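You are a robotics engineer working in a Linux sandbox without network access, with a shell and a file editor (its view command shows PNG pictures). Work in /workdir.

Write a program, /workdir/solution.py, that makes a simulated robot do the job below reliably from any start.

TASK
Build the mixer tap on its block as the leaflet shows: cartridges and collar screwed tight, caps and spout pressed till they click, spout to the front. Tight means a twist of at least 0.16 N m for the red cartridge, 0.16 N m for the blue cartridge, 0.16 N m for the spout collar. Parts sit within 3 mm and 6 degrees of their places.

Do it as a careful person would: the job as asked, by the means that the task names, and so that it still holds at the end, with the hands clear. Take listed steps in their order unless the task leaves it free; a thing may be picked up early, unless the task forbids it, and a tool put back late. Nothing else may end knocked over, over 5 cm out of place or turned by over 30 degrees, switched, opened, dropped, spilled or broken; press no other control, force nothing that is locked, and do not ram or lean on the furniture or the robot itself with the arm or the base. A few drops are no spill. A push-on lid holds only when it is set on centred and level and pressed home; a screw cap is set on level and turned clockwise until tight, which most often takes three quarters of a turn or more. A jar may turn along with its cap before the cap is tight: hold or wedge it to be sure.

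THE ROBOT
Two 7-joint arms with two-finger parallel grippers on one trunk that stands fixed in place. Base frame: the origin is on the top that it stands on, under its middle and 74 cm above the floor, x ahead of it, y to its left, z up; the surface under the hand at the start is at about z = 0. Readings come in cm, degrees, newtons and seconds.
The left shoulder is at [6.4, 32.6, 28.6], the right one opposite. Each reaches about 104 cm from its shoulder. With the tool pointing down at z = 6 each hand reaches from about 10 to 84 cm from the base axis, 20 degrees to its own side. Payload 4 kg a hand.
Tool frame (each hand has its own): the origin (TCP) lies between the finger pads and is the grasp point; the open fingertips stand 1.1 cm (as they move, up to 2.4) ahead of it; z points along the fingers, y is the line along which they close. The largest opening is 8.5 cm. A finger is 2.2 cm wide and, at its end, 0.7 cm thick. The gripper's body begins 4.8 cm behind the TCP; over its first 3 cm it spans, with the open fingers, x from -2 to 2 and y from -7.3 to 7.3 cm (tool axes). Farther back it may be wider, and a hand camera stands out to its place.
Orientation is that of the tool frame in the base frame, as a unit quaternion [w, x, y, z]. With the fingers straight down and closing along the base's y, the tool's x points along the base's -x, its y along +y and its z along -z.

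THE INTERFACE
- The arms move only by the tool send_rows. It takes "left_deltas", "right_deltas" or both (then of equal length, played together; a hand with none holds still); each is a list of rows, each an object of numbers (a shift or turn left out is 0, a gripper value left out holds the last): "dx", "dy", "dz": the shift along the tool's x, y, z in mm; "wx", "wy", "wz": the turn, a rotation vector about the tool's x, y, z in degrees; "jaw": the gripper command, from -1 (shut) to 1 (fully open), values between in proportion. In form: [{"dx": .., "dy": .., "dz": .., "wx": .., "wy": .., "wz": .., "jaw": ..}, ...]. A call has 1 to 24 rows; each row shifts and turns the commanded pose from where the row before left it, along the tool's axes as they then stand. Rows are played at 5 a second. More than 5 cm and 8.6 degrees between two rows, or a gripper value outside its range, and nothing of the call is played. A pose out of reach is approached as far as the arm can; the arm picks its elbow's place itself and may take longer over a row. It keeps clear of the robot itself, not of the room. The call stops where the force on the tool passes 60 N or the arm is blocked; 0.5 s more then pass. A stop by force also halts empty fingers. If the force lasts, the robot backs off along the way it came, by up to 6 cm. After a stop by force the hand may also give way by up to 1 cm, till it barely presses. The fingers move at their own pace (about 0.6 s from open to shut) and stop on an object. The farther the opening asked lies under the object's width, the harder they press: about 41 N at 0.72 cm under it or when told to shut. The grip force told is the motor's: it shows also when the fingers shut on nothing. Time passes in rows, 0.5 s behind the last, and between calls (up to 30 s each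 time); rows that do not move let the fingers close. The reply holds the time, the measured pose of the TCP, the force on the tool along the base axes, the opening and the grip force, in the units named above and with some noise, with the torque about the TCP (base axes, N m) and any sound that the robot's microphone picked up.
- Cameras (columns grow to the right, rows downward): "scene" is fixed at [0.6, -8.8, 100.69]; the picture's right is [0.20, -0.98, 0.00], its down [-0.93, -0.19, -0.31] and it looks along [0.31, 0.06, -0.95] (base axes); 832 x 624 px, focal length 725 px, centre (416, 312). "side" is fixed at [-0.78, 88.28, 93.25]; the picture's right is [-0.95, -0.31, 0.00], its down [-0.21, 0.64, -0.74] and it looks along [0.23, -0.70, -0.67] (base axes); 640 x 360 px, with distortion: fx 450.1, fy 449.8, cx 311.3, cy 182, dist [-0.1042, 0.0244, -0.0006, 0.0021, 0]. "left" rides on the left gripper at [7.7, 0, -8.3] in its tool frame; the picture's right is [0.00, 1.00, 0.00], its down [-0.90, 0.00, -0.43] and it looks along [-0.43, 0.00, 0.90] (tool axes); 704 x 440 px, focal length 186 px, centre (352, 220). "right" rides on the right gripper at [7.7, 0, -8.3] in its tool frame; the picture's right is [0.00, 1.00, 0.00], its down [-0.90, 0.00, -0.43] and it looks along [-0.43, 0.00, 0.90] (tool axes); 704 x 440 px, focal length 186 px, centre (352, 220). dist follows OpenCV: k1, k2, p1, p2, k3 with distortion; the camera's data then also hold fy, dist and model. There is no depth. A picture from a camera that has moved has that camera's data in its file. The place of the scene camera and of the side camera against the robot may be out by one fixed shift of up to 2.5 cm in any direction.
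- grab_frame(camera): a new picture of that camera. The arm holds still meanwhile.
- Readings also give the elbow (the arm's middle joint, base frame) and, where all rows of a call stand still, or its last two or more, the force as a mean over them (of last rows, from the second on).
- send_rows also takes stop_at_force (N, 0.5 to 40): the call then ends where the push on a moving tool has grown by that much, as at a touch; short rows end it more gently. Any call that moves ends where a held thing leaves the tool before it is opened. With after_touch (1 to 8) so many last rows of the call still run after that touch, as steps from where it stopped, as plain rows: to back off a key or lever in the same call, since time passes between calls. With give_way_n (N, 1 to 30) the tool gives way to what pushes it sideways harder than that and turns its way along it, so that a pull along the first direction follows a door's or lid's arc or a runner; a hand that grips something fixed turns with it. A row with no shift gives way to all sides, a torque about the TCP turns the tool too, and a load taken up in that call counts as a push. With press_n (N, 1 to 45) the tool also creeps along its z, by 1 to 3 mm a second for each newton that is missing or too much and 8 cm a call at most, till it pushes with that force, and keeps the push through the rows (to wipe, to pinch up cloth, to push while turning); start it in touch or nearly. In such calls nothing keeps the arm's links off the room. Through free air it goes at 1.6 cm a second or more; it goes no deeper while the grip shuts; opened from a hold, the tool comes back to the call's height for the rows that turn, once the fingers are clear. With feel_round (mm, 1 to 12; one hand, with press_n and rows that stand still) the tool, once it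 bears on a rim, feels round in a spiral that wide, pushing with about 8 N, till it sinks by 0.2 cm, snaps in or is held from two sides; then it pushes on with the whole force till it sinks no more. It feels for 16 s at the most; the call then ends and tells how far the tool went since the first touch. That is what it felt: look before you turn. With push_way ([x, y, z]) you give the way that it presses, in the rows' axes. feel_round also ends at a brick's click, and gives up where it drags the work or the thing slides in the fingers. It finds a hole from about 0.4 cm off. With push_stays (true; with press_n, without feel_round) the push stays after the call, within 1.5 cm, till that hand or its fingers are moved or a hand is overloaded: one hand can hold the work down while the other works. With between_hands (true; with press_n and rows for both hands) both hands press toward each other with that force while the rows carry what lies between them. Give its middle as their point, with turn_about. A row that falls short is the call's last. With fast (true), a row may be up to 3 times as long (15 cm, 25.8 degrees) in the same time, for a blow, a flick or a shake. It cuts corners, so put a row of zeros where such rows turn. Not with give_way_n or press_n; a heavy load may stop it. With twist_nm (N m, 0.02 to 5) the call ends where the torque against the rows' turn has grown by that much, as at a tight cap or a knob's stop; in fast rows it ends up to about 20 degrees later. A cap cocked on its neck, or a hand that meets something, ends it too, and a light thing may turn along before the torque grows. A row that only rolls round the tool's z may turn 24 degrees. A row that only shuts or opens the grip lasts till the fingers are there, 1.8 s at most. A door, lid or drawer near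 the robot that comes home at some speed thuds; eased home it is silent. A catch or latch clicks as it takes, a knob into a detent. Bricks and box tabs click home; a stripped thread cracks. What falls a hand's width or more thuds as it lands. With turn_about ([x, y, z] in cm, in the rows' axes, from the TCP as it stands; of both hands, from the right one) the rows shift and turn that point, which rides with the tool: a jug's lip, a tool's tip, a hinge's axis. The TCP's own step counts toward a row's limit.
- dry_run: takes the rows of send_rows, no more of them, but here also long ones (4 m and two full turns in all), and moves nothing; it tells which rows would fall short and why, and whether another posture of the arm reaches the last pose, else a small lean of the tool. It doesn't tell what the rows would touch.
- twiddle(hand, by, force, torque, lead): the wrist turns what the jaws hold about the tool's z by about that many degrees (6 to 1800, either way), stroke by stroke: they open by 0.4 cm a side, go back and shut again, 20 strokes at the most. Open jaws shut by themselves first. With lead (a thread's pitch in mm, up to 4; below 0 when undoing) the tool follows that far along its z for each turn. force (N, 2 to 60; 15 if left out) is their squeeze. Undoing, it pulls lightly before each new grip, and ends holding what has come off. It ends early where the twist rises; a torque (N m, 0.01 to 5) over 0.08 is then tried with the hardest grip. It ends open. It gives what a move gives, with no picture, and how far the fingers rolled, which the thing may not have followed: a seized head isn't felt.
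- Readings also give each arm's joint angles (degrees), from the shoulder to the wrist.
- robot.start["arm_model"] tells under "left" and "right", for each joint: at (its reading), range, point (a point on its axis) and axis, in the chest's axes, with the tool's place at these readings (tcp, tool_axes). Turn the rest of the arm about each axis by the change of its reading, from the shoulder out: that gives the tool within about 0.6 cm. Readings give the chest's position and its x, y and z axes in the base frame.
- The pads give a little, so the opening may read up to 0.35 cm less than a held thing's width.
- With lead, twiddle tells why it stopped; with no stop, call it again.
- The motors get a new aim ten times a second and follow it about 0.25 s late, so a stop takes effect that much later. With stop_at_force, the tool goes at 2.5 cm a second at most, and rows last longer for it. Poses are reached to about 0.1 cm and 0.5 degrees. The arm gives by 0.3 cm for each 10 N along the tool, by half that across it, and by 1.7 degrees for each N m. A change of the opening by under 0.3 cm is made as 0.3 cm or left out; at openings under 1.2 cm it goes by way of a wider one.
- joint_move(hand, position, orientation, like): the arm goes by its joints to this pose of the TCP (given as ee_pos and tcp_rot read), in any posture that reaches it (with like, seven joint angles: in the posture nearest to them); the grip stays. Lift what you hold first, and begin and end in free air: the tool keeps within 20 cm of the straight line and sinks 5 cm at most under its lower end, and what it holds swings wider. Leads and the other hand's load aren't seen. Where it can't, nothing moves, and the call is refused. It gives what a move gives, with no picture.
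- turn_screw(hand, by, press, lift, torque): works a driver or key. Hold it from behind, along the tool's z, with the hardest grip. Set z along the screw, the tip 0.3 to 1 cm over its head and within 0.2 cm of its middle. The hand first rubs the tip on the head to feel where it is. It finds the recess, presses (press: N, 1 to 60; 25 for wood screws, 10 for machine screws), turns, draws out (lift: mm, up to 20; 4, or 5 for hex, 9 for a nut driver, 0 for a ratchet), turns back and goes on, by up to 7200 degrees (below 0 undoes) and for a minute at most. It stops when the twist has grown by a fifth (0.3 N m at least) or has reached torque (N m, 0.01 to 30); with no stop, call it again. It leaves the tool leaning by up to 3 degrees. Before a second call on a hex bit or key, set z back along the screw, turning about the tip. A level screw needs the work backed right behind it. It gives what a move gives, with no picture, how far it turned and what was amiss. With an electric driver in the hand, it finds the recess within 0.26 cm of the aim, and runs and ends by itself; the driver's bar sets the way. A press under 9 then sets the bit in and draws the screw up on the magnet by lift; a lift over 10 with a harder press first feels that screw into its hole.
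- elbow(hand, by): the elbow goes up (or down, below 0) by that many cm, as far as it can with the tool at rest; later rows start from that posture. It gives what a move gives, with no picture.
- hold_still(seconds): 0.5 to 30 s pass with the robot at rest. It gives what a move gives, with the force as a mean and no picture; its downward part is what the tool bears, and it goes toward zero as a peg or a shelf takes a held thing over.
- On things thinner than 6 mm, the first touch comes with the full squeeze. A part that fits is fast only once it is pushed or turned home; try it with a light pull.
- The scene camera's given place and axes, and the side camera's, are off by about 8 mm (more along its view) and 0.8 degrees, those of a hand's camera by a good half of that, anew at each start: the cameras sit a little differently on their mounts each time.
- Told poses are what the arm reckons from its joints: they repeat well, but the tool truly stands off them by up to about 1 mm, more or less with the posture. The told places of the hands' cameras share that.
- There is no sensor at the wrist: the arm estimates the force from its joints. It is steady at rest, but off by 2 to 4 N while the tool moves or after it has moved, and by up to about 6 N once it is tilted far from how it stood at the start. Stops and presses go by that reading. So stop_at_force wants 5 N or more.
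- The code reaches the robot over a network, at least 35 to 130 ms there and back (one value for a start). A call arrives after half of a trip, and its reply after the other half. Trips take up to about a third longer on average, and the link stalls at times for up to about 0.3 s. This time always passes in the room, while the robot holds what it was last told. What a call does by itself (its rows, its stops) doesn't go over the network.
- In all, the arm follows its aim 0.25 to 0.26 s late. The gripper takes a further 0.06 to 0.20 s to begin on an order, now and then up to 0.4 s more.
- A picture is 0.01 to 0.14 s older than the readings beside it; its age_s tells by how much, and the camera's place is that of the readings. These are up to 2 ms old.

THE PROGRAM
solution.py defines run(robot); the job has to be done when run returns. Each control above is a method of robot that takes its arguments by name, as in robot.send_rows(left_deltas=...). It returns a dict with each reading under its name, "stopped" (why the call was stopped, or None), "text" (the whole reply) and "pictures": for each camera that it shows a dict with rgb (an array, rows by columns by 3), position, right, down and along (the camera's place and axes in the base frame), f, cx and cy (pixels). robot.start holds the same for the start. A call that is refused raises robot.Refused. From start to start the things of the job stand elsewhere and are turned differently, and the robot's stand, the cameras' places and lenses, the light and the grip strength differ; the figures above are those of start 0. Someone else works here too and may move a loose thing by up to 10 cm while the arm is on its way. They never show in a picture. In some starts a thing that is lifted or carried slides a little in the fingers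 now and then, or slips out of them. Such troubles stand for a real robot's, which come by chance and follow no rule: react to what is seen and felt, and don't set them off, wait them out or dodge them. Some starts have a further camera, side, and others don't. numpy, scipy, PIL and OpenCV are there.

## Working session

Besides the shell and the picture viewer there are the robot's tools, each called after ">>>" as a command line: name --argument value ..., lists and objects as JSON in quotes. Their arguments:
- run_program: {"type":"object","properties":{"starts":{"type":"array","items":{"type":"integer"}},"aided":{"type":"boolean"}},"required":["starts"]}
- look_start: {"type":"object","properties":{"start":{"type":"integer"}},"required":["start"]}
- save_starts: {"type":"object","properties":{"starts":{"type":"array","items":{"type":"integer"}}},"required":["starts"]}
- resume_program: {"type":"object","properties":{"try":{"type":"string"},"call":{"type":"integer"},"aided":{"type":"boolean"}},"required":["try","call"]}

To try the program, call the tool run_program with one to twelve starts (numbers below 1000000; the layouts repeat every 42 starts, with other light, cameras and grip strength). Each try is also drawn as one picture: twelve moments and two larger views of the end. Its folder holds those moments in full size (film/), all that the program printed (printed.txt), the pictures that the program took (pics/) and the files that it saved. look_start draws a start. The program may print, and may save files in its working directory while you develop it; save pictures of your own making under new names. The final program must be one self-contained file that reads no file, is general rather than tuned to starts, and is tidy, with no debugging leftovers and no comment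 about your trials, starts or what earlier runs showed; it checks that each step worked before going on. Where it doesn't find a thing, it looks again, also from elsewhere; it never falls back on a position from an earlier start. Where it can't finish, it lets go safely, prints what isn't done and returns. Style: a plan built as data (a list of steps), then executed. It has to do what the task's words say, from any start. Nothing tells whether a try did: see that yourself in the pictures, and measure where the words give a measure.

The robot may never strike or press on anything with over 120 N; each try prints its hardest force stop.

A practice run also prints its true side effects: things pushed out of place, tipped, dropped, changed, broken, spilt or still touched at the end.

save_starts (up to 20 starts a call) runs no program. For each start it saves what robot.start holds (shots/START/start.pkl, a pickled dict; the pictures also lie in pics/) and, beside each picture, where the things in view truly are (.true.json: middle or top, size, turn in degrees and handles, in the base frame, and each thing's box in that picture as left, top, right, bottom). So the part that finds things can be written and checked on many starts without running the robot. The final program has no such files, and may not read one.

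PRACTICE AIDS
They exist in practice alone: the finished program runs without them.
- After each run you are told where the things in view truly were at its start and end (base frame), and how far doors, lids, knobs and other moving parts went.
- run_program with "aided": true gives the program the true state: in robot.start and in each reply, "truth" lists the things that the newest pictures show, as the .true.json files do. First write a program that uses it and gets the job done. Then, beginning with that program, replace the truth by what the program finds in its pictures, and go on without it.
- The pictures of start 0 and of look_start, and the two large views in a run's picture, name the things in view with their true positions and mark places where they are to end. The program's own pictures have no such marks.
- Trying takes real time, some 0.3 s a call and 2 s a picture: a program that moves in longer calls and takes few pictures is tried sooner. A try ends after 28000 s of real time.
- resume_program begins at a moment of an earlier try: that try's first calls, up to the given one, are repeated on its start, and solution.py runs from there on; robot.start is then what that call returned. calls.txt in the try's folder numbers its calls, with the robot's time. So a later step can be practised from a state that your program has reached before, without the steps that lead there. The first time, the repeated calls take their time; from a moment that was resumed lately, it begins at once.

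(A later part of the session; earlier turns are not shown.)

```bash
cd /workdir; cat src/b_vision.py
```

```text
# ----------------------------------------------------------------------------------------------
# Pictures, and the outlines that shapes make in them
# ----------------------------------------------------------------------------------------------

def sample(image, uv):
    """Interpolated image values at the pixel positions uv[..., 2]; zero outside the image."""
    flat = np.asarray(uv, np.float32).reshape(-1, 2)
    count = len(flat)
    flat = np.pad(flat, ((0, -count % 512 or 512 * (count == 0)), (0, 0))).reshape(-1, 512, 2)
    values = cv2.remap(image, flat, None, cv2.INTER_LINEAR, borderMode=cv2.BORDER_CONSTANT, borderValue=0)
    return values.reshape(-1, *image.shape[2:])[:count].reshape(np.shape(uv)[:-1] + image.shape[2:])


class View:
    """One picture with its camera. A hand camera's view also knows its tool and where the fingers are."""

    def __init__(self, picture, tool=None, opening=None, mount=None):
        self.rgb = np.asarray(picture["rgb"], np.uint8)[..., :3]
        axes = np.column_stack([picture[k] for k in ("right", "down", "along")]).astype(float)
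        self.told = Pose(np.array(picture["position"], float), Rotation.from_matrix(axes).as_matrix())
        self.focal = np.array([picture["f"], picture.get("fy", picture["f"])], float)
        self.centre = np.array([picture["cx"], picture["cy"]], float) - 0.5
        self.dist = picture.get("dist")
        self.tool, self.opening = tool, opening
        self.remount(mount)
        self.free = np.ones(self.rgb.shape[:2], np.uint8)
        self.free[:2] = self.free[-2:] = self.free[:, :2] = self.free[:, -2:] = 0
        if tool is not None:
            for corners in hand_boxes(opening):
                self.hide(tool(corners), 2 if mount else 8)
        self.brightness = np.percentile(self.tone().mean(-1)[self.free > 0], 75)
        self._edges = None

    def remount(self, mount):
        self.pose = self.told @ mount if mount else self.told
        self.eye = self.pose.p

    def hull(self, points):
        """The outline in the picture of the points' convex hull, as far as it lies before the camera."""
        depth = (points - self.eye) @ self.pose.axis - 1.0
        before, behind = depth > 0, depth <= 0
        share = (depth[before, None] / (depth[before, None] - depth[behind]))[..., None]
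        cuts = points[before, None] * (1 - share) + points[behind] * share
        uv = self.project(np.vstack([points[before], cuts.reshape(-1, 3)])) if before.any() else np.full((1, 2), -50)
        return cv2.convexHull(uv.round().astype(np.int32))

    def hide(self, points, margin=1):
        """Marks the convex hull of the points as covering whatever lies behind it."""
        hull = self.hull(points)
        cv2.fillConvexPoly(self.free, hull, 0)
        cv2.polylines(self.free, [hull], True, 0, 2 * margin - 1)

    def discount(self, slab):
        """Wipes out the edges of a slab whose place is known."""
        keep = np.ones_like(self.free)
        for z in (slab.low, slab.high):
            cv2.polylines(keep, [self.hull(replace(slab, low=z, high=z).corners())], True, 0, 2)
        self._edges = self.edges * keep[..., None]

    def project(self, points):
        local = (np.asarray(points, float) - self.eye) @ self.pose.R
        ab = local[..., :2] / np.maximum(local[..., 2:], 1e-2)
        if self.dist is not None:
            k1, k2, p1, p2, k3 = self.dist
            a, b = np.clip(ab[..., 0], -1.3, 1.3), np.clip(ab[..., 1], -1.3, 1.3)
            r = a * a + b * b
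            s = 1 + r * (k1 + r * (k2 + r * k3))
            ab = np.stack([a * s + 2 * p1 * a * b + p2 * (r + 2 * a * a), b * s + 2 * p2 * a * b + p1 * (r + 2 * b * b)], -1)
        return ab * self.focal + self.centre

    def sees(self, points):
        return sample(self.free, self.project(points)) > 0

    def tone(self):
        """Log colour, so that contrast does not depend on the brightness."""
        return np.log(self.rgb.astype(np.float32) + 14)

    def colour(self, points):
        return sample(self.rgb, self.project(points)).astype(float)

    @property
    def edges(self):
        """Per pixel: the edge's doubled direction as cosine and sine, near 1 on the crest of any clear edge,
        and the same scaled by the contrast."""
        if self._edges is None:
            tone = cv2.GaussianBlur(self.tone(), (0, 0), 0.7)
            gx, gy = (cv2.Scharr(tone, cv2.CV_32F, *order, scale=1 / 32) for order in ((1, 0), (0, 1)))
            xx, yy, xy = (cv2.transform(a * b, np.ones((1, 3)) / 3) for a, b in ((gx, gx), (gy, gy), (gx, gy)))
            power = xx + yy
            floor = 5 * np.median(power[::4, ::4]) + 0.012 ** 2
            crest = cv2.dilate(power, np.ones((3, 3), np.uint8)) + floor
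            self._edges = np.dstack([(xx - yy) / crest, 2 * xy / crest, xx - yy, 2 * xy])
        return self._edges


@dataclass
class Tube:
    """A round piece of a shape, along the z axis of its frame. Its rims name the ends that show as edges.
    A mirror's outline shows less than that of a painted piece."""
    radius: float
    low: float
    high: float
    bore: float = 0.0
    rims: str = "low high"
    frame: Pose = field(default_factory=lambda: offset(0))
    shows: float = 1.0

    def outline(self, eyes, spacing):
        """Points and tangents of the rims and of the two side lines, for each eye."""
        points, tangents = [], []
        for end in self.rims.split():
            for r in filter(None, (self.radius, self.bore)):
                a = np.linspace(0, 2 * np.pi, max(8, int(2 * np.pi * r / spacing)), endpoint=False)
                ring = np.stack([r * np.cos(a), r * np.sin(a), np.full_like(a, getattr(self, end))], -1)
                points.append(np.broadcast_to(ring, (len(eyes), *ring.shape)))
                tangents.append(np.broadcast_to(np.stack([-np.sin(a), np.cos(a), 0 * a], -1), points[-1].shape))
        local = self.frame.inverse()(eyes)
        spread = np.arccos(np.clip(self.radius / np.maximum(norm(local[:, :2]), 1e-6), 0, 1))
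        count = max(1, int((self.high - self.low) / spacing))
        z = self.low + (np.arange(count) + 0.5) / count * (self.high - self.low)
        for side in (-1, 1):
            a = (np.arctan2(local[:, 1], local[:, 0]) + side * spread)[:, None]
            points.append(np.stack(np.broadcast_arrays(self.radius * np.cos(a), self.radius * np.sin(a), z), -1))
            tangents.append(np.broadcast_to(UP, points[-1].shape))
        return self.frame(np.concatenate(points, 1)), np.concatenate(tangents, 1) @ self.frame.R.T

    def blocks(self, points, eyes, skin=0.02):
        """Whether the sight lines from the points to the eyes pass through the tube."""
        back = self.frame.inverse()
        p = back(points)
        d = back(eyes) - p
        dz = np.where(np.abs(d[..., 2]) < 1e-6, 1e-6, d[..., 2])
        ta, tb = (self.low + skin - p[..., 2]) / dz, (self.high - skin - p[..., 2]) / dz
        t0, t1 = np.maximum(np.minimum(ta, tb), 0), np.minimum(np.maximum(ta, tb), 1)
        a = d[..., 0] ** 2 + d[..., 1] ** 2 + 1e-9
        b = p[..., 0] * d[..., 0] + p[..., 1] * d[..., 1]
        c = p[..., 0] ** 2 + p[..., 1] ** 2
        nearest, first, last = (c + t * (2 * b + a * t) for t in (np.minimum(np.maximum(-b / a, t0), t1), t0, t1))
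        hit = (t1 > t0) & (nearest < (self.radius - skin) ** 2)
        return hit & (np.maximum(first, last) > (self.bore + skin) ** 2) if self.bore else hit

    def corners(self):
        return self.frame([self.radius * heading(a) + z * UP for a in range(0, 360, 30) for z in (self.low, self.high)])

    def distance(self, points):
        p = (points - self.frame.p) @ self.frame.R
        return outside(norm(p[..., :2]) - self.radius, np.maximum(self.low - p[..., 2], p[..., 2] - self.high))


@dataclass
class Slab:
    """A box whose top face gives its outline."""
    half: tuple
    low: float
    high: float
    frame: Pose = field(default_factory=lambda: offset(0))
    shows: float = 1.0

    def outline(self, eyes, spacing):
        points, tangents = [], []
        for k, side in itertools.product((0, 1), (-1, 1)):
            along = np.arange(0.3 - self.half[k], self.half[k] - 0.29, 3 * spacing)
            line = np.outer(along, np.eye(3)[k]) + side * self.half[1 - k] * np.eye(3)[1 - k]
            facing = side * self.frame.inverse()(eyes)[:, 1 - k] > self.half[1 - k]
            points.append(line + np.where(facing, self.low, self.high)[:, None, None] * UP)
            tangents.append(np.broadcast_to(np.eye(3)[k], points[-1].shape))
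        return self.frame(np.concatenate(points, 1)), np.concatenate(tangents, 1) @ self.frame.R.T

    def blocks(self, points, eyes, skin=0.03):
        back = self.frame.inverse()
        p = back(points)
        d = back(eyes) - p
        d = np.where(np.abs(d) < 1e-6, 1e-6, d)
        ta = (np.array([-self.half[0], -self.half[1], self.low]) + skin - p) / d
        tb = (np.array([self.half[0], self.half[1], self.high]) - skin - p) / d
        return (np.minimum(np.maximum(ta, tb).min(-1), 1) > np.maximum(np.minimum(ta, tb).max(-1), 0)) & (self.high > self.low)

    def corners(self):
        return self.frame(list(itertools.product(*((-half, half) for half in self.half), (self.low, self.high))))

    def distance(self, points):
        x, y, z = np.moveaxis((points - self.frame.p) @ self.frame.R, -1, 0)
        return outside(outside(np.abs(x) - self.half[0], np.abs(y) - self.half[1]), np.maximum(self.low - z, z - self.high))


def outside(a, b):
    """The signed distance from a solid, given those from two of its bounds that meet squarely."""
    return np.hypot(np.maximum(a, 0), np.maximum(b, 0)) + np.minimum(np.maximum(a, b), 0)


def offset(x, y=0.0, z=0.0):
    return Pose(np.array([x, y, z], float), np.eye(3))


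def rod(a, b, radius, rims="", shows=1.0):
    way = np.subtract(b, a)
    return Tube(radius, 0.0, norm(way), 0.0, rims, Pose(np.array(a, float), swing(UP, way)), shows)


def placed(pieces, pose):
    return [replace(piece, frame=pose @ piece.frame) for piece in pieces]


def outlines(pieces, view, places, turns, spacing=0.2, screens=()):
    """The outline of a shape for many poses at once: its points in space, the image normals, and which are seen."""
    eyes = np.einsum("hi,hij->hj", view.eye - places, turns)
    points, tangents = zip(*(piece.outline(eyes, spacing) for piece in pieces))
    shows = np.repeat([piece.shows for piece in pieces], [each.shape[1] for each in points])
    points, tangents = np.concatenate(points, 1), np.concatenate(tangents, 1)
    seen = np.ones(points.shape[:2], bool)
    for piece in pieces:
        seen &= ~piece.blocks(points, eyes[:, None])
    points, tangents = points @ turns.transpose(0, 2, 1) + places[:, None], tangents @ turns.transpose(0, 2, 1)
    for piece in screens:
        seen &= ~piece.blocks(points, view.eye)
    uv = view.project(points)
    step = (view.project(points + 0.01 * tangents) - uv) * 100
    weight = seen * norm(step) * norm(points - view.eye) / view.focal[0]
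    return points, uv, unit(step[..., ::-1] * [1, -1]), np.minimum(weight, 1.0) * shows


def doubled(normals):
    return np.stack([normals[..., 0] ** 2 - normals[..., 1] ** 2, 2 * normals[..., 0] * normals[..., 1]], -1)


def outline(pieces, pose, view, spacing=0.15, screens=()):
    """The seen outline of a shape in one pose."""
    points, uv, normals, weight = (a[0] for a in outlines(pieces, view, pose.p[None], pose.R[None], spacing, screens))
    keep = (weight > 0.05) & (sample(view.free, uv) > 0)
    return points[keep], uv[keep], normals[keep], weight[keep]


def agreement(pieces, pose, views, screens=(), spacing=0.15):
    """How well the outline lies on edges of the pictures, from about 0 to 1."""
    total = count = 0.0
    for view in views:
        _, uv, normals, weight = outline(pieces, pose, view, spacing, screens)
        total += weight @ (sample(view.edges, uv)[:, :2] * doubled(normals)).sum(-1)
        count += weight.sum()
    return total / (count + 3.0)


def edge_offsets(view, uv, normals, reach):
    """For each outline point: how far along its normal the best edge lies, in pixels, and how clear that is."""
    steps = np.arange(-reach - 0.5, reach + 0.6, 0.5)
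    found = sample(view.edges, uv[:, None] + steps[:, None] * normals[:, None])
    clear, power = ((found[..., k:k + 2] * doubled(normals)[:, None]).sum(-1) for k in (0, 2))
    power = np.sqrt(np.maximum(power, 0))
    crest = (power[:, 1:-1] >= power[:, :-2]) & (power[:, 1:-1] > power[:, 2:])
    merit = crest * np.maximum(clear[:, 1:-1], 0) * np.sqrt(power[:, 1:-1]) * np.exp(-(steps[1:-1] / reach) ** 2)
    i, k = np.arange(len(uv)), merit.argmax(1) + 1
    before, at, after = power[i, k - 1], power[i, k], power[i, k + 1]
    shift = 0.25 * (after - before) / np.maximum(2 * at - before - after, 1e-6)
    return steps[k] + np.clip(shift, -0.25, 0.25), np.where(merit[i, k - 1] > 0, np.clip(clear[i, k], 0, 1), 0)


def motion_rows(view, points, uv, normals, pivot):
    """Pixels moved along the normals for each cm of shift and each radian of turn about the pivot."""
    slope = np.stack([((view.project(points + 0.01 * e) - uv) * normals).sum(-1) * 100 for e in np.eye(3)], -1)
    return np.hstack([slope, np.cross(points - pivot, slope)])


def refine(pieces, pose, views, freedom, screens=(), reaches=(2.5, 2, 1.5, 1.5, 1, 1), spacing=0.15):
    """Moves a shape onto the nearest edges. The freedom tells how far it may plausibly shift (cm) and turn (degrees)
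    along the base's axes, or lists such ways as rows."""
    ways = np.array(freedom, float)
    ways = (np.diag(ways) if ways.ndim == 1 else ways) * [1, 1, 1, *[np.pi / 180] * 3]
    gone = np.zeros(len(ways))
    for reach in reaches:
        rows, offsets, weights = [], [], []
        for view in views:
            points, uv, normals, weight = outline(pieces, pose, view, spacing, screens)
            gap, clear = edge_offsets(view, uv, normals, reach)
            rows.append(motion_rows(view, points, uv, normals, pose.p) @ ways.T)
            offsets.append(gap)
            weights.append(weight * clear)
        A, b, weight = np.vstack(rows), np.concatenate(offsets), np.concatenate(weights)
        step = np.zeros(len(ways))
        for softness in (reach, 0.5 * reach, 0.4 * reach):
            w = weight / (1 + ((b - A @ step) / softness) ** 2)
            step = np.linalg.solve((A.T * w) @ A + np.eye(len(ways)), (A.T * w) @ b - gone)
        gone += step
        move = step @ ways
        pose = Pose(pose.p + move[:3], cv2.Rodrigues(move[3:])[0] @ pose.R)
    return pose


def scan(pieces, views, places, turns, shifts, screens=(), spacing=0.2):
    """The agreement for every pose (place and turn) moved by every shift."""
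    total, count = np.zeros((len(turns), len(shifts))), np.full((len(turns), 1), 3.0)
    for view in views:
        _, uv, normals, weight = outlines(pieces, view, places, turns, spacing, screens)
        weight = weight * (sample(view.free, uv) > 0)
        if not weight.any():
            continue
        middle = places.mean(0)
        moves = view.project(middle + shifts) - view.project(middle)
        pad = np.minimum(np.ceil(np.abs(moves).max(0)), 200).astype(int) + 1
        low = np.floor(uv[weight > 0].min(0)).astype(int)
        size = np.ceil(uv[weight > 0].max(0)).astype(int) - low + 2
        shift = np.float32([[1, 0, pad[0] - low[0]], [0, 1, pad[1] - low[1]]])
        patch, free = (cv2.warpAffine(image, shift, tuple(size + 2 * pad), flags=cv2.INTER_NEAREST) for image in (view.edges, view.free))
        patch = patch[..., :2] * free[..., None]
        for h in np.flatnonzero(weight.any(1)):
            keep = weight[h] > 0
            cells = np.round(uv[h, keep] - low).astype(int)
            stencil = np.zeros((size[1], size[0], 2), np.float32)
            np.add.at(stencil, (cells[:, 1], cells[:, 0]), doubled(normals[h, keep]) * weight[h, keep, None])
            total[h] += sample(cv2.matchTemplate(patch, stencil, cv2.TM_CCORR), moves + pad)
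        count += weight.sum(1, keepdims=True)
    return total / count


def grid(reach, step):
    a = np.arange(-reach, reach + step / 2, step)
    points = np.stack(np.broadcast_arrays(a[:, None], a, 0.0), -1).reshape(-1, 3)
    return points[norm(points) <= reach + 1e-6]


def tip_reach(opening):
    """How far the fingertips stand ahead of the TCP; the fingers swing on links."""
    return np.sqrt(5.75 ** 2 - (opening / 2 - 0.57) ** 2) - 3.3


def hand_boxes(opening):
    """Corners of convex pieces that cover the fingers and the palm, in the tool's frame."""
    half, tip = opening / 2, tip_reach(opening) - 0.3
    pieces = [list(itertools.product((-2.0, 2.0), (-3.8, 3.8), (-4.8, -8.0))), list(itertools.product((-3.6, 3.6), (-2.0, 2.0), (-6.0, -8.0)))]
    for side in (-1, 1):
        pieces.append(list(itertools.product((-1.1, 1.1), (side * half, side * (half + 0.65)), (tip, tip - 3.5))))
        pieces.append(list(itertools.product((-0.75, 0.75), (side * half, side * (half + 1.4)), (tip - 0.6, tip - 4.5))))
        pieces.append(list(itertools.product((-1.95, 1.95), (side * (half + 0.1), side * (half + 3.2)), (tip - 4.2, tip - 5.5)))
                      + list(itertools.product((-1.95, 1.95), (side * 0.6, side * (half / 2 + 5.2)), (-7.5,))))
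    return [np.array(piece) for piece in pieces]
```

```bash
cd /workdir; cat src/c_station.py src/d_parts.py
```

```text
# ----------------------------------------------------------------------------------------------
# The station: mats, block, leaflet and wall
# ----------------------------------------------------------------------------------------------

MAT = Slab((14.45, 9.45), 0.0, 1.0)
PLATE = Slab((16.0, 6.5), 0.0, 1.6)
SOCKETS = {"red": np.array([-9.0, 0, 7.2]), "spout": np.array([0.0, 0, 6.6]), "blue": np.array([9.0, 0, 7.2])}
RINGS = {name: Tube(1.6, 4.0 - rim[2], 0.0, 1.35 if name == "spout" else 1.1, "high") for name, rim in SOCKETS.items()}
BODY = [PLATE, Slab((11.6, 2.6), 1.6, 4.0), *(replace(RINGS[name], frame=offset(*rim)) for name, rim in SOCKETS.items())]
LABELS = [Slab((1.85, 1.08), 1.6, 1.6, offset(x, -4.6)) for x in (-9, 9)]
CELL = 0.5
MAP_X, MAP_Y = np.arange(-15, 100, CELL), np.arange(-95, 95, CELL)
MAP = np.stack(np.broadcast_arrays(MAP_X[:, None], MAP_Y, 0.0), -1)


def level(place, yaw):
    return Pose(at_height(place, 0), turn(UP, yaw))


def from_above(view, z):
    """The picture's log colour laid out on the level plane at height z, and where it is known."""
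    uv = view.project(MAP + z * UP)
    return sample(cv2.GaussianBlur(view.tone(), (0, 0), 0.8), uv), sample(view.free, uv) > 0


def brightening(views, z, spread):
    """The direction in which the plane gets brighter, as strong as the views agree on a sharp step."""
    total = np.zeros((*MAP.shape[:2], 2), np.float32)
    for view in views:
        tone, known = from_above(view, z)
        slope = np.dstack(np.gradient(tone.mean(-1))) * cv2.erode(known.astype(np.uint8), np.ones((3, 3)))[..., None]
        size = norm(slope)[..., None]
        slope = slope * size / (size ** 2 + 0.06 ** 2)
        total += cv2.GaussianBlur(slope, (0, 0), spread * (1 if view.tool else 2) / CELL)
    return total


def rectangle_scores(field, half, yaws):
    """For each yaw and map cell: how well a dark rectangle on a brighter ground fits there."""
    reach = int(norm(half) / CELL) + 2
    scores = []
    for yaw in yaws:
        R = turn(UP, yaw)[:2, :2]
        stencil = np.zeros((2 * reach + 1, 2 * reach + 1, 2), np.float32)
        for k, side in itertools.product((0, 1), (-1, 1)):
            along = np.arange(1 - half[k], half[k] - 1, CELL)
            cells = np.round((np.outer(along, R[:, k]) + side * half[1 - k] * R[:, 1 - k]) / CELL).astype(int) + reach
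            np.add.at(stencil, (cells[:, 0], cells[:, 1]), side * R[:, 1 - k] / len(along) / 4)
        scores.append(sum(cv2.filter2D(field[..., k], -1, stencil[..., k], borderType=cv2.BORDER_CONSTANT) for k in (0, 1)))
    return np.array(scores)


def find_mats(views):
    """The two mats lie parallel, to the left and right of the block."""
    yaws = np.arange(-64, 65, 2)
    best = (0, None)
    for yaw, score in zip(yaws, rectangle_scores(brightening(views, MAT.high, 0.7), MAT.half, yaws)):
        cells = np.argwhere(score == cv2.dilate(score, np.ones((15, 15))))
        cells = cells[np.argsort(-score[tuple(cells.T)])[:8]]
        for a, b in itertools.permutations(map(tuple, cells), 2):
            ahead, aside, _ = (MAP[a] - MAP[b]) @ turn(UP, yaw)
            merit = np.sqrt(max(score[a], 0) * max(score[b], 0))
            if abs(ahead) < 12 and 42 < aside < 80 and merit > best[0]:
                best = merit, [level(MAP[a], yaw), level(MAP[b], yaw)]
    return best


def label_score(block, views):
    """How clearly the red and the blue label show where this pose of the block has them."""
    patch = np.array([[x, y, 0] for x in (-1.2, 0, 1.2) for y in (-0.5, 0.5)])
    total = 0.0
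    for view in views:
        for side in (-1, 1):
            points = block(patch + [9 * side, -4.6, PLATE.high])
            r, _, b = np.log(view.colour(points) + 14).T
            total += np.mean(np.clip(side * (b - r), -0.5, 0.5) * view.sees(points))
    return total


def find_block(views, mats):
    yaws = np.arange(0, 180, 3)
    scores = rectangle_scores(brightening(views, PLATE.high, 0.7), PLATE.half, yaws)
    for mat in mats:
        scores[:, (np.abs(mat.inverse()(MAP)[..., :2]) < np.add(MAT.half, 4)).all(-1)] = -1
    scores[:, norm(MAP - (mats[0].p + mats[1].p) / 2) > 32] = -1
    k, *cell = np.unravel_index(scores.argmax(), scores.shape)
    ways = [level(MAP[tuple(cell)], yaws[k] + half) for half in (0, 180)]
    return scores.max(), max(ways, key=lambda block: label_score(block, views))


def seek_block(views, near, reach, spread):
    """The block's pose near a guess, by its sockets, labels and edges."""
    pieces = [PLATE, *BODY[2:], *LABELS]
    turns = np.array([near.R @ turn(UP, yaw) for yaw in np.arange(-spread, spread + 1, 2)])
    shifts = grid(reach, 0.2)
    scores = scan(pieces, views, np.tile(near.p, (len(turns), 1)), turns, shifts, spacing=0.3)
    k, cell = np.unravel_index(scores.argmax(), scores.shape)
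    return refine(pieces, Pose(near.p + shifts[cell], turns[k]), views, (1, 1, 0, 0, 0, 3), reaches=(4, 3, 2, 1.5), spacing=0.25)


def sight_socket(view, name, rim, reach):
    """The pixel at which a socket's middle shows, and how clearly."""
    if not view.sees(rim + 1.7 * np.array([X, Y, -X, -Y])).all():
        return None, 0.0
    shifts = grid(reach, 0.06)
    scores = scan([RINGS[name]], [view], rim[None], np.eye(3)[None], shifts, spacing=0.12)[0]
    ring = refine([RINGS[name]], offset(*rim + shifts[scores.argmax()]), [view], (1, 1, 0.3, 0, 0, 0), spacing=0.1)
    return view.project(ring.p), agreement([RINGS[name]], ring, [view])


def calibrate(views, block):
    """How a hand's camera truly sits on its mount, and where the block stands, from the sockets in several views."""
    def unpack(x):
        return Pose(x[:3], cv2.Rodrigues(np.radians(x[3:6]))[0]), level(x[6:8], x[8])

    def misses(x):
        mount, block = unpack(x)
        for view in views:
            view.remount(mount)
        return np.concatenate([view.project(block(SOCKETS[name])) - uv for view, name, uv in sightings] + [0.5 * x[:6]])

    x = np.array([0, 0, 0, 0, 0, 0, *block.p[:2], bearing(block.R[:, 0])])
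    for reach in (1.6, 0.4):
        found = [(view, name, *sight_socket(view, name, unpack(x)[1](rim), reach)) for view in views for name, rim in SOCKETS.items()]
        sightings = [(view, name, uv) for view, name, uv, clear in found if clear > 0.25]
        if len(sightings) < 7:
            raise Trouble("the sockets do not show clearly")
        x = least_squares(misses, x, loss="cauchy", f_scale=reach).x
        spread = np.median(np.abs(misses(x)[:-6]))
    if spread > 0.8:
        raise Trouble("the views of the sockets do not agree")
    return unpack(x)


# ----------------------------------------------------------------------------------------------
# The parts. Each shape stands on the origin of its frame.
# ----------------------------------------------------------------------------------------------

@dataclass(eq=False)
class Kind:
    name: str
    count: int
    pieces: list
    paint: str            # the colour of its first piece
    height: float
    width: float          # the opening with which the fingers hold it
    band: tuple           # the heights between which they hold it
    reversible: bool = False
    spins: tuple = tuple(range(0, 360, 10))

    @property
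    def round(self):
        return len(self.spins) > 4

    @property
    def radius(self):
        return max(norm(piece.frame(piece.high * UP)[:2]) + piece.radius * abs(piece.frame.axis[2]) for piece in self.pieces)


def spout_pieces(stem=11.0, bend=5.17, radius=0.92):
    arch = [[bend - bend * np.cos(a), 0, stem + bend * np.sin(a)] for a in np.linspace(0, np.pi, 11)]
    return [Tube(radius, 3.0, stem, 0, ""), Tube(radius, 0, 3.0, 0, ""), *(rod(a, b, radius) for a, b in zip(arch, arch[1:])),
            Tube(radius, 9.55, stem, 0, "", offset(2 * bend)), Tube(1.08, 8.0, 9.55, 0, "low high", offset(2 * bend))]


def handle_pieces():
    ways = [heading(a) for a in range(0, 360, 90)]
    return [Tube(1.1, 0, 1.8, 0.4), *(rod(1.1 * way + 0.9 * UP, 2.25 * way + 0.9 * UP, 0.32, "", 0.6) for way in ways),
            *(rod(2.25 * way + 0.9 * UP, 2.72 * way + 0.9 * UP, 0.49, "low high", 0.4) for way in ways)]


CARTRIDGE = [Tube(1.23, 2.33, 2.86), Tube(0.93, 0, 0.95), Tube(1.51, 0.95, 2.33), Tube(0.36, 2.86, 5.87)]
SHROUD = [Tube(2.05, 0, 5.2, 0, "low", shows=0.45), Tube(1.8, 5.2, 5.55, 0.44, "high")]
CAP = [Tube(1.02, 0.6, 1.15, 0, "high"), Tube(1.02, 0, 0.6, 0.4, "low")]
COLLAR = [Tube(2.1, 1.4, 1.9, 1.0, "high"), Tube(2.1, 0, 1.4, 1.65, "low", shows=0.5)]
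KINDS = {kind.name: kind for kind in (
    Kind("inlet filter", 2, [Tube(0.93, 0, 1.17)], "light", 1.2, 1.9, (0.45, 1.2), True),
    Kind("valve seal", 2, [Tube(0.94, 0, 0.99, 0.38)], "black", 1.0, 1.9, (0.35, 1.0), True),
    Kind("red cartridge", 1, CARTRIDGE, "red", 5.9, 3.05, (1.1, 2.3)),
    Kind("blue cartridge", 1, CARTRIDGE, "blue", 5.9, 3.05, (1.1, 2.3)),
    Kind("chrome shroud", 2, SHROUD, "grey", 5.6, 4.1, (2.6, 5.1)),
    Kind("cross handle", 2, handle_pieces(), "grey", 1.8, 3.35, (0.25, 1.4), True, (45, 135, 225, 315)),
    Kind("red index cap", 1, CAP, "red", 1.3, 2.1, (0.3, 1.1)),
    Kind("blue index cap", 1, CAP, "blue", 1.3, 2.1, (0.3, 1.1)),
    Kind("spout seal", 1, [Tube(1.2, 0, 0.99, 0.54)], "orange", 1.0, 2.4, (0.35, 1.0), True),
    Kind("spout bush", 1, [Tube(1.21, 0, 1.59, 0.9)], "light", 1.6, 2.4, (0.7, 1.6), True),
    Kind("spout collar", 1, COLLAR, "grey", 1.9, 4.1, (0.8, 1.9)),
)}
SPOUT = KINDS["spout"] = Kind("spout", 1, spout_pieces(), "grey", 17.1, 1.85, (10.7, 13.0), False, (0, 180))
HOLDER = Tube(1.35, 0.0, 3.0, 0.95)


@dataclass(eq=False)
class Part:
    kind: Kind
    pose: Pose
    merit: float = 0.0
    held: bool = False
    fitted: bool = False

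    @property
    def pieces(self):
        return placed(self.kind.pieces, self.pose)

    @property
    def middle(self):
        return self.pose(self.kind.height / 2 * UP)

    @property
    def tilt(self):
        return angle_between(self.pose.axis, UP)
```

```bash
cd /workdir; cat src/d_search.py src/e_arm.py
```

```text
# ----------------------------------------------------------------------------------------------
# Finding the parts
# ----------------------------------------------------------------------------------------------

HUES = {"red": 0.0, "orange": -42.0, "blue": 128.0}


def paint_match(view, points, paint):
    """From -1 to 1: how well the picture's colour at the points suits a paint."""
    r, g, b = np.moveaxis(np.log(view.colour(points) + 14), -1, 0)
    strength, light = np.hypot(r - g, b - g), (r + g + b) / 3 - view.brightness
    if paint in HUES:
        miss = np.abs(wrap(np.degrees(np.arctan2(b - g, r - g)) - HUES[paint]))
        return np.clip(np.minimum(strength / 0.15 - 2, (24 - miss) / 8), -1, 1)
    match = np.minimum((0.36 - strength) / 0.1, {"black": -(light + 0.75) / 0.2, "light": (light + 1.0) / 0.3, "grey": (light + 1.4) / 0.3}[paint])
    return np.clip(match, -1, 1)


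def paint_score(kind, pose, views, screens=()):
    """How well the end of the part's first piece, and its body, show the kind's paint."""
    tube, matches = kind.pieces[0], []
    ring = (max(tube.bore, 0.45 * tube.radius) + tube.radius) / 2 * np.array([heading(a) for a in range(0, 360, 30)])
    for view in views:
        height = pose.inverse()(view.eye)[2]
        points = pose(ring + np.clip(height, tube.low, tube.high) * UP)
        seen = view.sees(points)
        for piece in [*placed(kind.pieces[1:], pose), *screens]:
            seen &= ~piece.blocks(points, view.eye)
        matches += list(paint_match(view, points[seen], kind.paint))
    return np.sum(matches) / (len(matches) + 2)


def merit_of(kind, pose, views, screens=()):
    """How strongly the pictures speak for a part in this pose: by how much of its outline shows, and by its colour."""
    found = length = 0.0
    for view in views:
        _, uv, normals, weight = outline(kind.pieces, pose, view, 0.15, screens)
        found += 0.15 * weight @ (sample(view.edges, uv)[:, :2] * doubled(normals)).sum(-1)
        length += 0.15 * weight.sum()
    paint = np.clip(0.6 + 0.8 * paint_score(kind, pose, views, screens), 0, 1.3 if kind.paint in HUES else 1)
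    return paint * found / (length + 4) ** 0.6 / (len(views) + 0.5) ** 0.4


def ways_to_rest(kind):
    """Turns in which a part may stand, lean on an edge, or lie."""
    step = 30 if kind.height < 2 else 12 if kind.round else 45
    tilts = (14, 27) if not kind.round else (14, 90) if kind.height > 5 else (30, 48, 90)
    turns = [np.eye(3)] + [turn(heading(a), tilt) for tilt in tilts for a in range(0, 180 if tilt == 90 and kind.reversible else 360, step)]
    if not kind.reversible and kind.height < 2:
        turns.append(turn(X, 180))
    return np.array([R @ turn(UP, spin) for R in turns for spin in ((0,) if kind.round else range(0, 90, 13))])


def underside(kind, R):
    """How far under its middle a part's lowest point lies, when it is turned so."""
    pieces = placed(kind.pieces, Pose(-R @ (kind.height / 2 * UP), R))
    return -min(piece.frame(z * UP)[2] - piece.radius * norm(piece.frame.axis[:2]) for piece in pieces for z in (piece.low, piece.high))


def best_views(views, place, count=4):
    """The nearest views that show a place."""
    around = place + np.array([X, -X, Y, -Y, UP, -UP])
    return sorted((view for view in views if view.sees(around).all() and norm(view.eye - place) < 42), key=lambda view: norm(view.eye - place))[:count]


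def settle(kind, pose, views, screens, floors):
    """Refines a part's pose, and sets it square on one of the floors if it nearly stands or lies there."""
    centred = placed(kind.pieces, offset(0, 0, -kind.height / 2))
    pose = refine(centred, pose @ offset(0, 0, kind.height / 2), views, (0.5, 0.5, 0.3, 8, 8, 8), screens, (3, 2.2, 1.6, 1.2), 0.25)
    if kind.reversible and pose.axis[2] < 0:
        pose = Pose(pose.p, pose.R @ turn(X, 180))
    options = [(pose, 0.9)] if pose.p[2] - underside(kind, pose.R) > floors[0] - 0.3 else []
    for axis in (UP, -UP, unit(at_height(pose.axis, 0))):
        if angle_between(pose.axis, axis) < 14:
            R = swing(pose.axis, axis) @ pose.R
            rest = Pose(at_height(pose.p, min(np.add(floors, underside(kind, R)), key=lambda z: abs(z - pose.p[2]))), R)
            options.append((refine(centred, rest, views, (0.5, 0.5, 0, 0, 0, 8), screens, (2, 1.4, 1), 0.2), 1.0))
    poses = [(pose @ offset(0, 0, -kind.height / 2), trust * (0.8 if pose.axis[2] < -0.5 else 1)) for pose, trust in options]
    return [Part(kind, pose, trust * merit_of(kind, pose, views, screens)) for pose, trust in poses]


def match_kind(kind, place, reach, views, screens, floors, turns):
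    """The likeliest poses of this kind of part about a place."""
    places = np.array([at_height(place, floors[0] + underside(kind, R)) - kind.height / 2 * R[:, 2] for R in turns])
    shifts = np.vstack([grid(reach, 0.15) + (z - floors[0]) * UP for z in {*floors, np.mean(floors)}])
    scores = scan(kind.pieces, views, places, turns, shifts, screens, 0.25)
    return [part for k in np.argsort(-scores.max(1))[:1 + len(turns) // 20] if scores[k].max() > 0.12
            for part in settle(kind, Pose(places[k] + shifts[scores[k].argmax()], turns[k]), views, screens, floors)]


def unexplained(views, known, region):
    """Places in the region at which all views show edges that belong to nothing known, the strongest first."""
    totals, counts = np.zeros((2, 2, *MAP.shape[:2]), np.float32)
    for view in views:
        free = view.free.copy()
        for piece in known:
            cv2.fillConvexPoly(free, view.hull(piece.corners()), 0)
        free = cv2.erode(free, np.ones((5, 5), np.uint8))
        strength = cv2.GaussianBlur(np.clip(np.sqrt(norm(view.edges[..., 2:])) / 0.07 - 0.4, 0, 1) * free, (0, 0), 1.5)
        for k, z in enumerate((1.6, 5.5)):
            uv = view.project(MAP + z * UP)
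            weight = sample(free, uv) / norm(MAP + z * UP - view.eye) ** 3
            totals[k] += weight * np.log(cv2.GaussianBlur(sample(strength, uv), (0, 0), 0.6 / CELL) + 0.01)
            counts[k] += weight
    field = (np.exp(totals / (counts + 1e-12)) * (counts > 36.0 ** -3)).max(0) * region(MAP)
    cells = np.argwhere((field == cv2.dilate(field, np.ones((7, 7), np.uint8))) & (field > 0.04))
    return [MAP[tuple(cell)] for cell in sorted(cells, key=lambda cell: -field[tuple(cell)])]


def overlap(a, b):
    return any(gaps(load_balls(one.pieces) * [1, 1, 1, 0.4], other.pieces).min() < 0 for one, other in ((a, b), (b, a)))


def find_parts(views, wanted, known, region, floors_at):
    """The wanted kinds of parts, as far as the views show them. Those that clearly stand upright are found first."""
    chosen, found, wanted, tried = [], [], list(wanted), []
    for upright, least in ((True, SURE), (False, SURE), (False, FAIR)):
        solids = known + [piece for part in chosen for piece in part.pieces]
        for place in unexplained(views, solids, region)[:4 + 2 * len(wanted)]:
            close = best_views(views, place + 2 * UP)
            if not close or any(norm(place - other) < 1 for other in tried):
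                continue
            tried += [] if upright else [place]
            spot = place + 1.7 * UP + grid(2.0, 0.3)
            for kind in dict.fromkeys(wanted):
                if np.mean([(paint_match(view, spot, kind.paint) > 0.3).sum() > 4 for view in close]) > 0.4:
                    turns = np.array([R for R in ways_to_rest(kind) if R[2, 2] > 0.99 or not upright])
                    reach = 0.9 + 0.3 * max(2 * kind.radius, kind.height)
                    found += match_kind(kind, place, reach, close, near(solids, place, 12), floors_at(place), turns)
        for part in sorted(found, key=lambda part: -part.merit):
            if part.merit > least and part.kind in wanted and not any(overlap(part, other) for other in chosen):
                chosen.append(part)
                wanted.remove(part.kind)
    find_parts.found = found
    return chosen


FAIR, SURE = 0.7, 1.2


# ----------------------------------------------------------------------------------------------
# The arms
# ----------------------------------------------------------------------------------------------

WIDEST, NARROW = 8.5, 1.5


class Link:
    """The robot, with its newest readings."""

    def __init__(self, robot):
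        self.robot, self.readings = robot, robot.start

    def call(self, control, **arguments):
        try:
            reply = getattr(self.robot, control)(**arguments)
        except self.robot.Refused as refusal:
            raise Trouble(f"{control} was refused: {refusal}")
        if "left_ee_pos" in reply:
            self.readings = reply
        return reply


class Arm:
    UPPER, FORE, HAND = 42.07, 31.44, 30.95
    LIMITS = np.array([170, 120, 170, 141.5, 170, 113, 168])

    def __init__(self, link, side):
        self.link, self.side = link, side
        model = link.readings["arm_model"][side]
        self.shoulder = at_height(model["point"][0], 0) + link.readings["chest position"]
        sign = np.sign(model["axis"][0][2])
        self.signs = np.array([sign, 1, -sign, 1, -sign, 1, -sign])
        self.aim = self.pose
        self.mount = self.block = self.load = self.hold = None

    def read(self, name):
        return np.array(self.link.readings[f"{self.side}_{name}"], float)

    @property
    def pose(self):
        return Pose(self.read("ee_pos"), Rotation.from_quat(np.roll(self.read("tcp_rot"), -1)).as_matrix())

    @property
    def opening(self):
        return float(self.read("opening"))

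    @property
    def angles(self):
        return self.read("joint angles") * self.signs

    def posture(self, pose):
        """The joint angles that reach a pose with the elbow on top; None if it is out of reach."""
        wrist = pose.p - self.HAND * pose.axis - self.shoulder
        bend = (wrist @ wrist - self.UPPER ** 2 - self.FORE ** 2) / (2 * self.UPPER * self.FORE)
        if abs(bend) > 0.93 or norm(wrist[:2]) < 9:
            return None
        elbow = np.arccos(bend)
        lean = np.arctan2(norm(wrist[:2]), wrist[2]) - np.arctan2(self.FORE * np.sin(elbow), self.UPPER + self.FORE * bend)
        hand = (turn(UP, bearing(wrist)) @ turn(Y, np.degrees(lean + elbow))).T @ pose.R @ turn(UP, 180)
        angles = np.array([bearing(wrist), np.degrees(lean), 0.0, np.degrees(elbow), bearing(hand[:, 2]),
                           angle_between(hand[:, 2], UP), bearing([-hand[2, 0], hand[2, 1]])])
        return angles if (np.abs(angles) < self.LIMITS).all() and angles[5] > 8 else None

    def skeleton(self, angles):
        """The elbow, the wrist and the tool's pose for these joint angles."""
        frames = list(itertools.accumulate((turn((UP, Y)[k % 2], a) for k, a in enumerate(angles)), np.matmul))
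        elbow = self.shoulder + self.UPPER * frames[1][:, 2]
        wrist = elbow + self.FORE * frames[3][:, 2]
        return elbow, wrist, Pose(wrist + self.HAND * frames[6][:, 2], frames[6] @ turn(UP, 180))

    def finish(self, reply, goal):
        self.aim = self.pose if reply["stopped"] or goal is None else goal
        return reply

    def swing_to(self, goal, angles=None):
        """Goes by the joints, to end near these angles or else with the elbow on top."""
        angles = self.posture(goal) if angles is None else angles
        reply = self.link.call("joint_move", hand=self.side, position=goal.p.tolist(),
                               orientation=np.roll(Rotation.from_matrix(goal.R).as_quat(), 1).tolist(),
                               like=(angles * self.signs).tolist())
        return self.finish(reply, goal)

    def rows(self, poses):
        rows = []
        for a, b in zip([self.aim, *poses], poses):
            step = a.inverse() @ b
            values = (*(10 * step.p), *np.degrees(cv2.Rodrigues(step.R)[0].ravel()))
            rows.append(dict(zip(("dx", "dy", "dz", "wx", "wy", "wz"), map(float, values))))
        return rows

    def line(self, goal, step=4.5):
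        spin = cv2.Rodrigues(goal.R @ self.aim.R.T)[0]
        count = int(max(1, np.ceil(norm(goal.p - self.aim.p) / step), np.ceil(np.degrees(norm(spin.ravel())) / 8.2)))
        return [Pose(self.aim.p + (goal.p - self.aim.p) * t, cv2.Rodrigues(spin * t)[0] @ self.aim.R)
                for t in np.arange(1, count + 1) / count]

    def send(self, rows, goal, **options):
        for k in range(0, len(rows), 24):
            reply = self.link.call("send_rows", **{f"{self.side}_deltas": rows[k:k + 24]}, **options)
            if reply["stopped"]:
                break
        return self.finish(reply, goal)

    def glide(self, goal, step=4.5, **options):
        """Goes in a straight line."""
        return self.send(self.rows(self.line(goal, step)), goal, **options)

    def home_in(self, goal, within=0.04):
        """Goes in a straight line, and then makes up for what the readings say is still missing sideways."""
        reply = self.glide(goal)
        for _ in range(4):
            miss = at_height(goal.p - self.pose.p, 0)
            if reply["stopped"] or norm(miss) < within:
                break
            reply = self.nudge(0.55 * miss)
        return reply

    def nudge(self, by, step=4.5, **options):
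        return self.glide(self.aim.shifted(by), step, **options)

    def jaws(self, opening):
        return self.send([{"jaw": float(np.clip(2 * opening / WIDEST - 1, -1, 1))}], self.aim)

    def look(self):
        picture = self.link.call("grab_frame", camera=self.side)["pictures"][self.side]
        return View(picture, self.pose, self.opening, self.mount)
```

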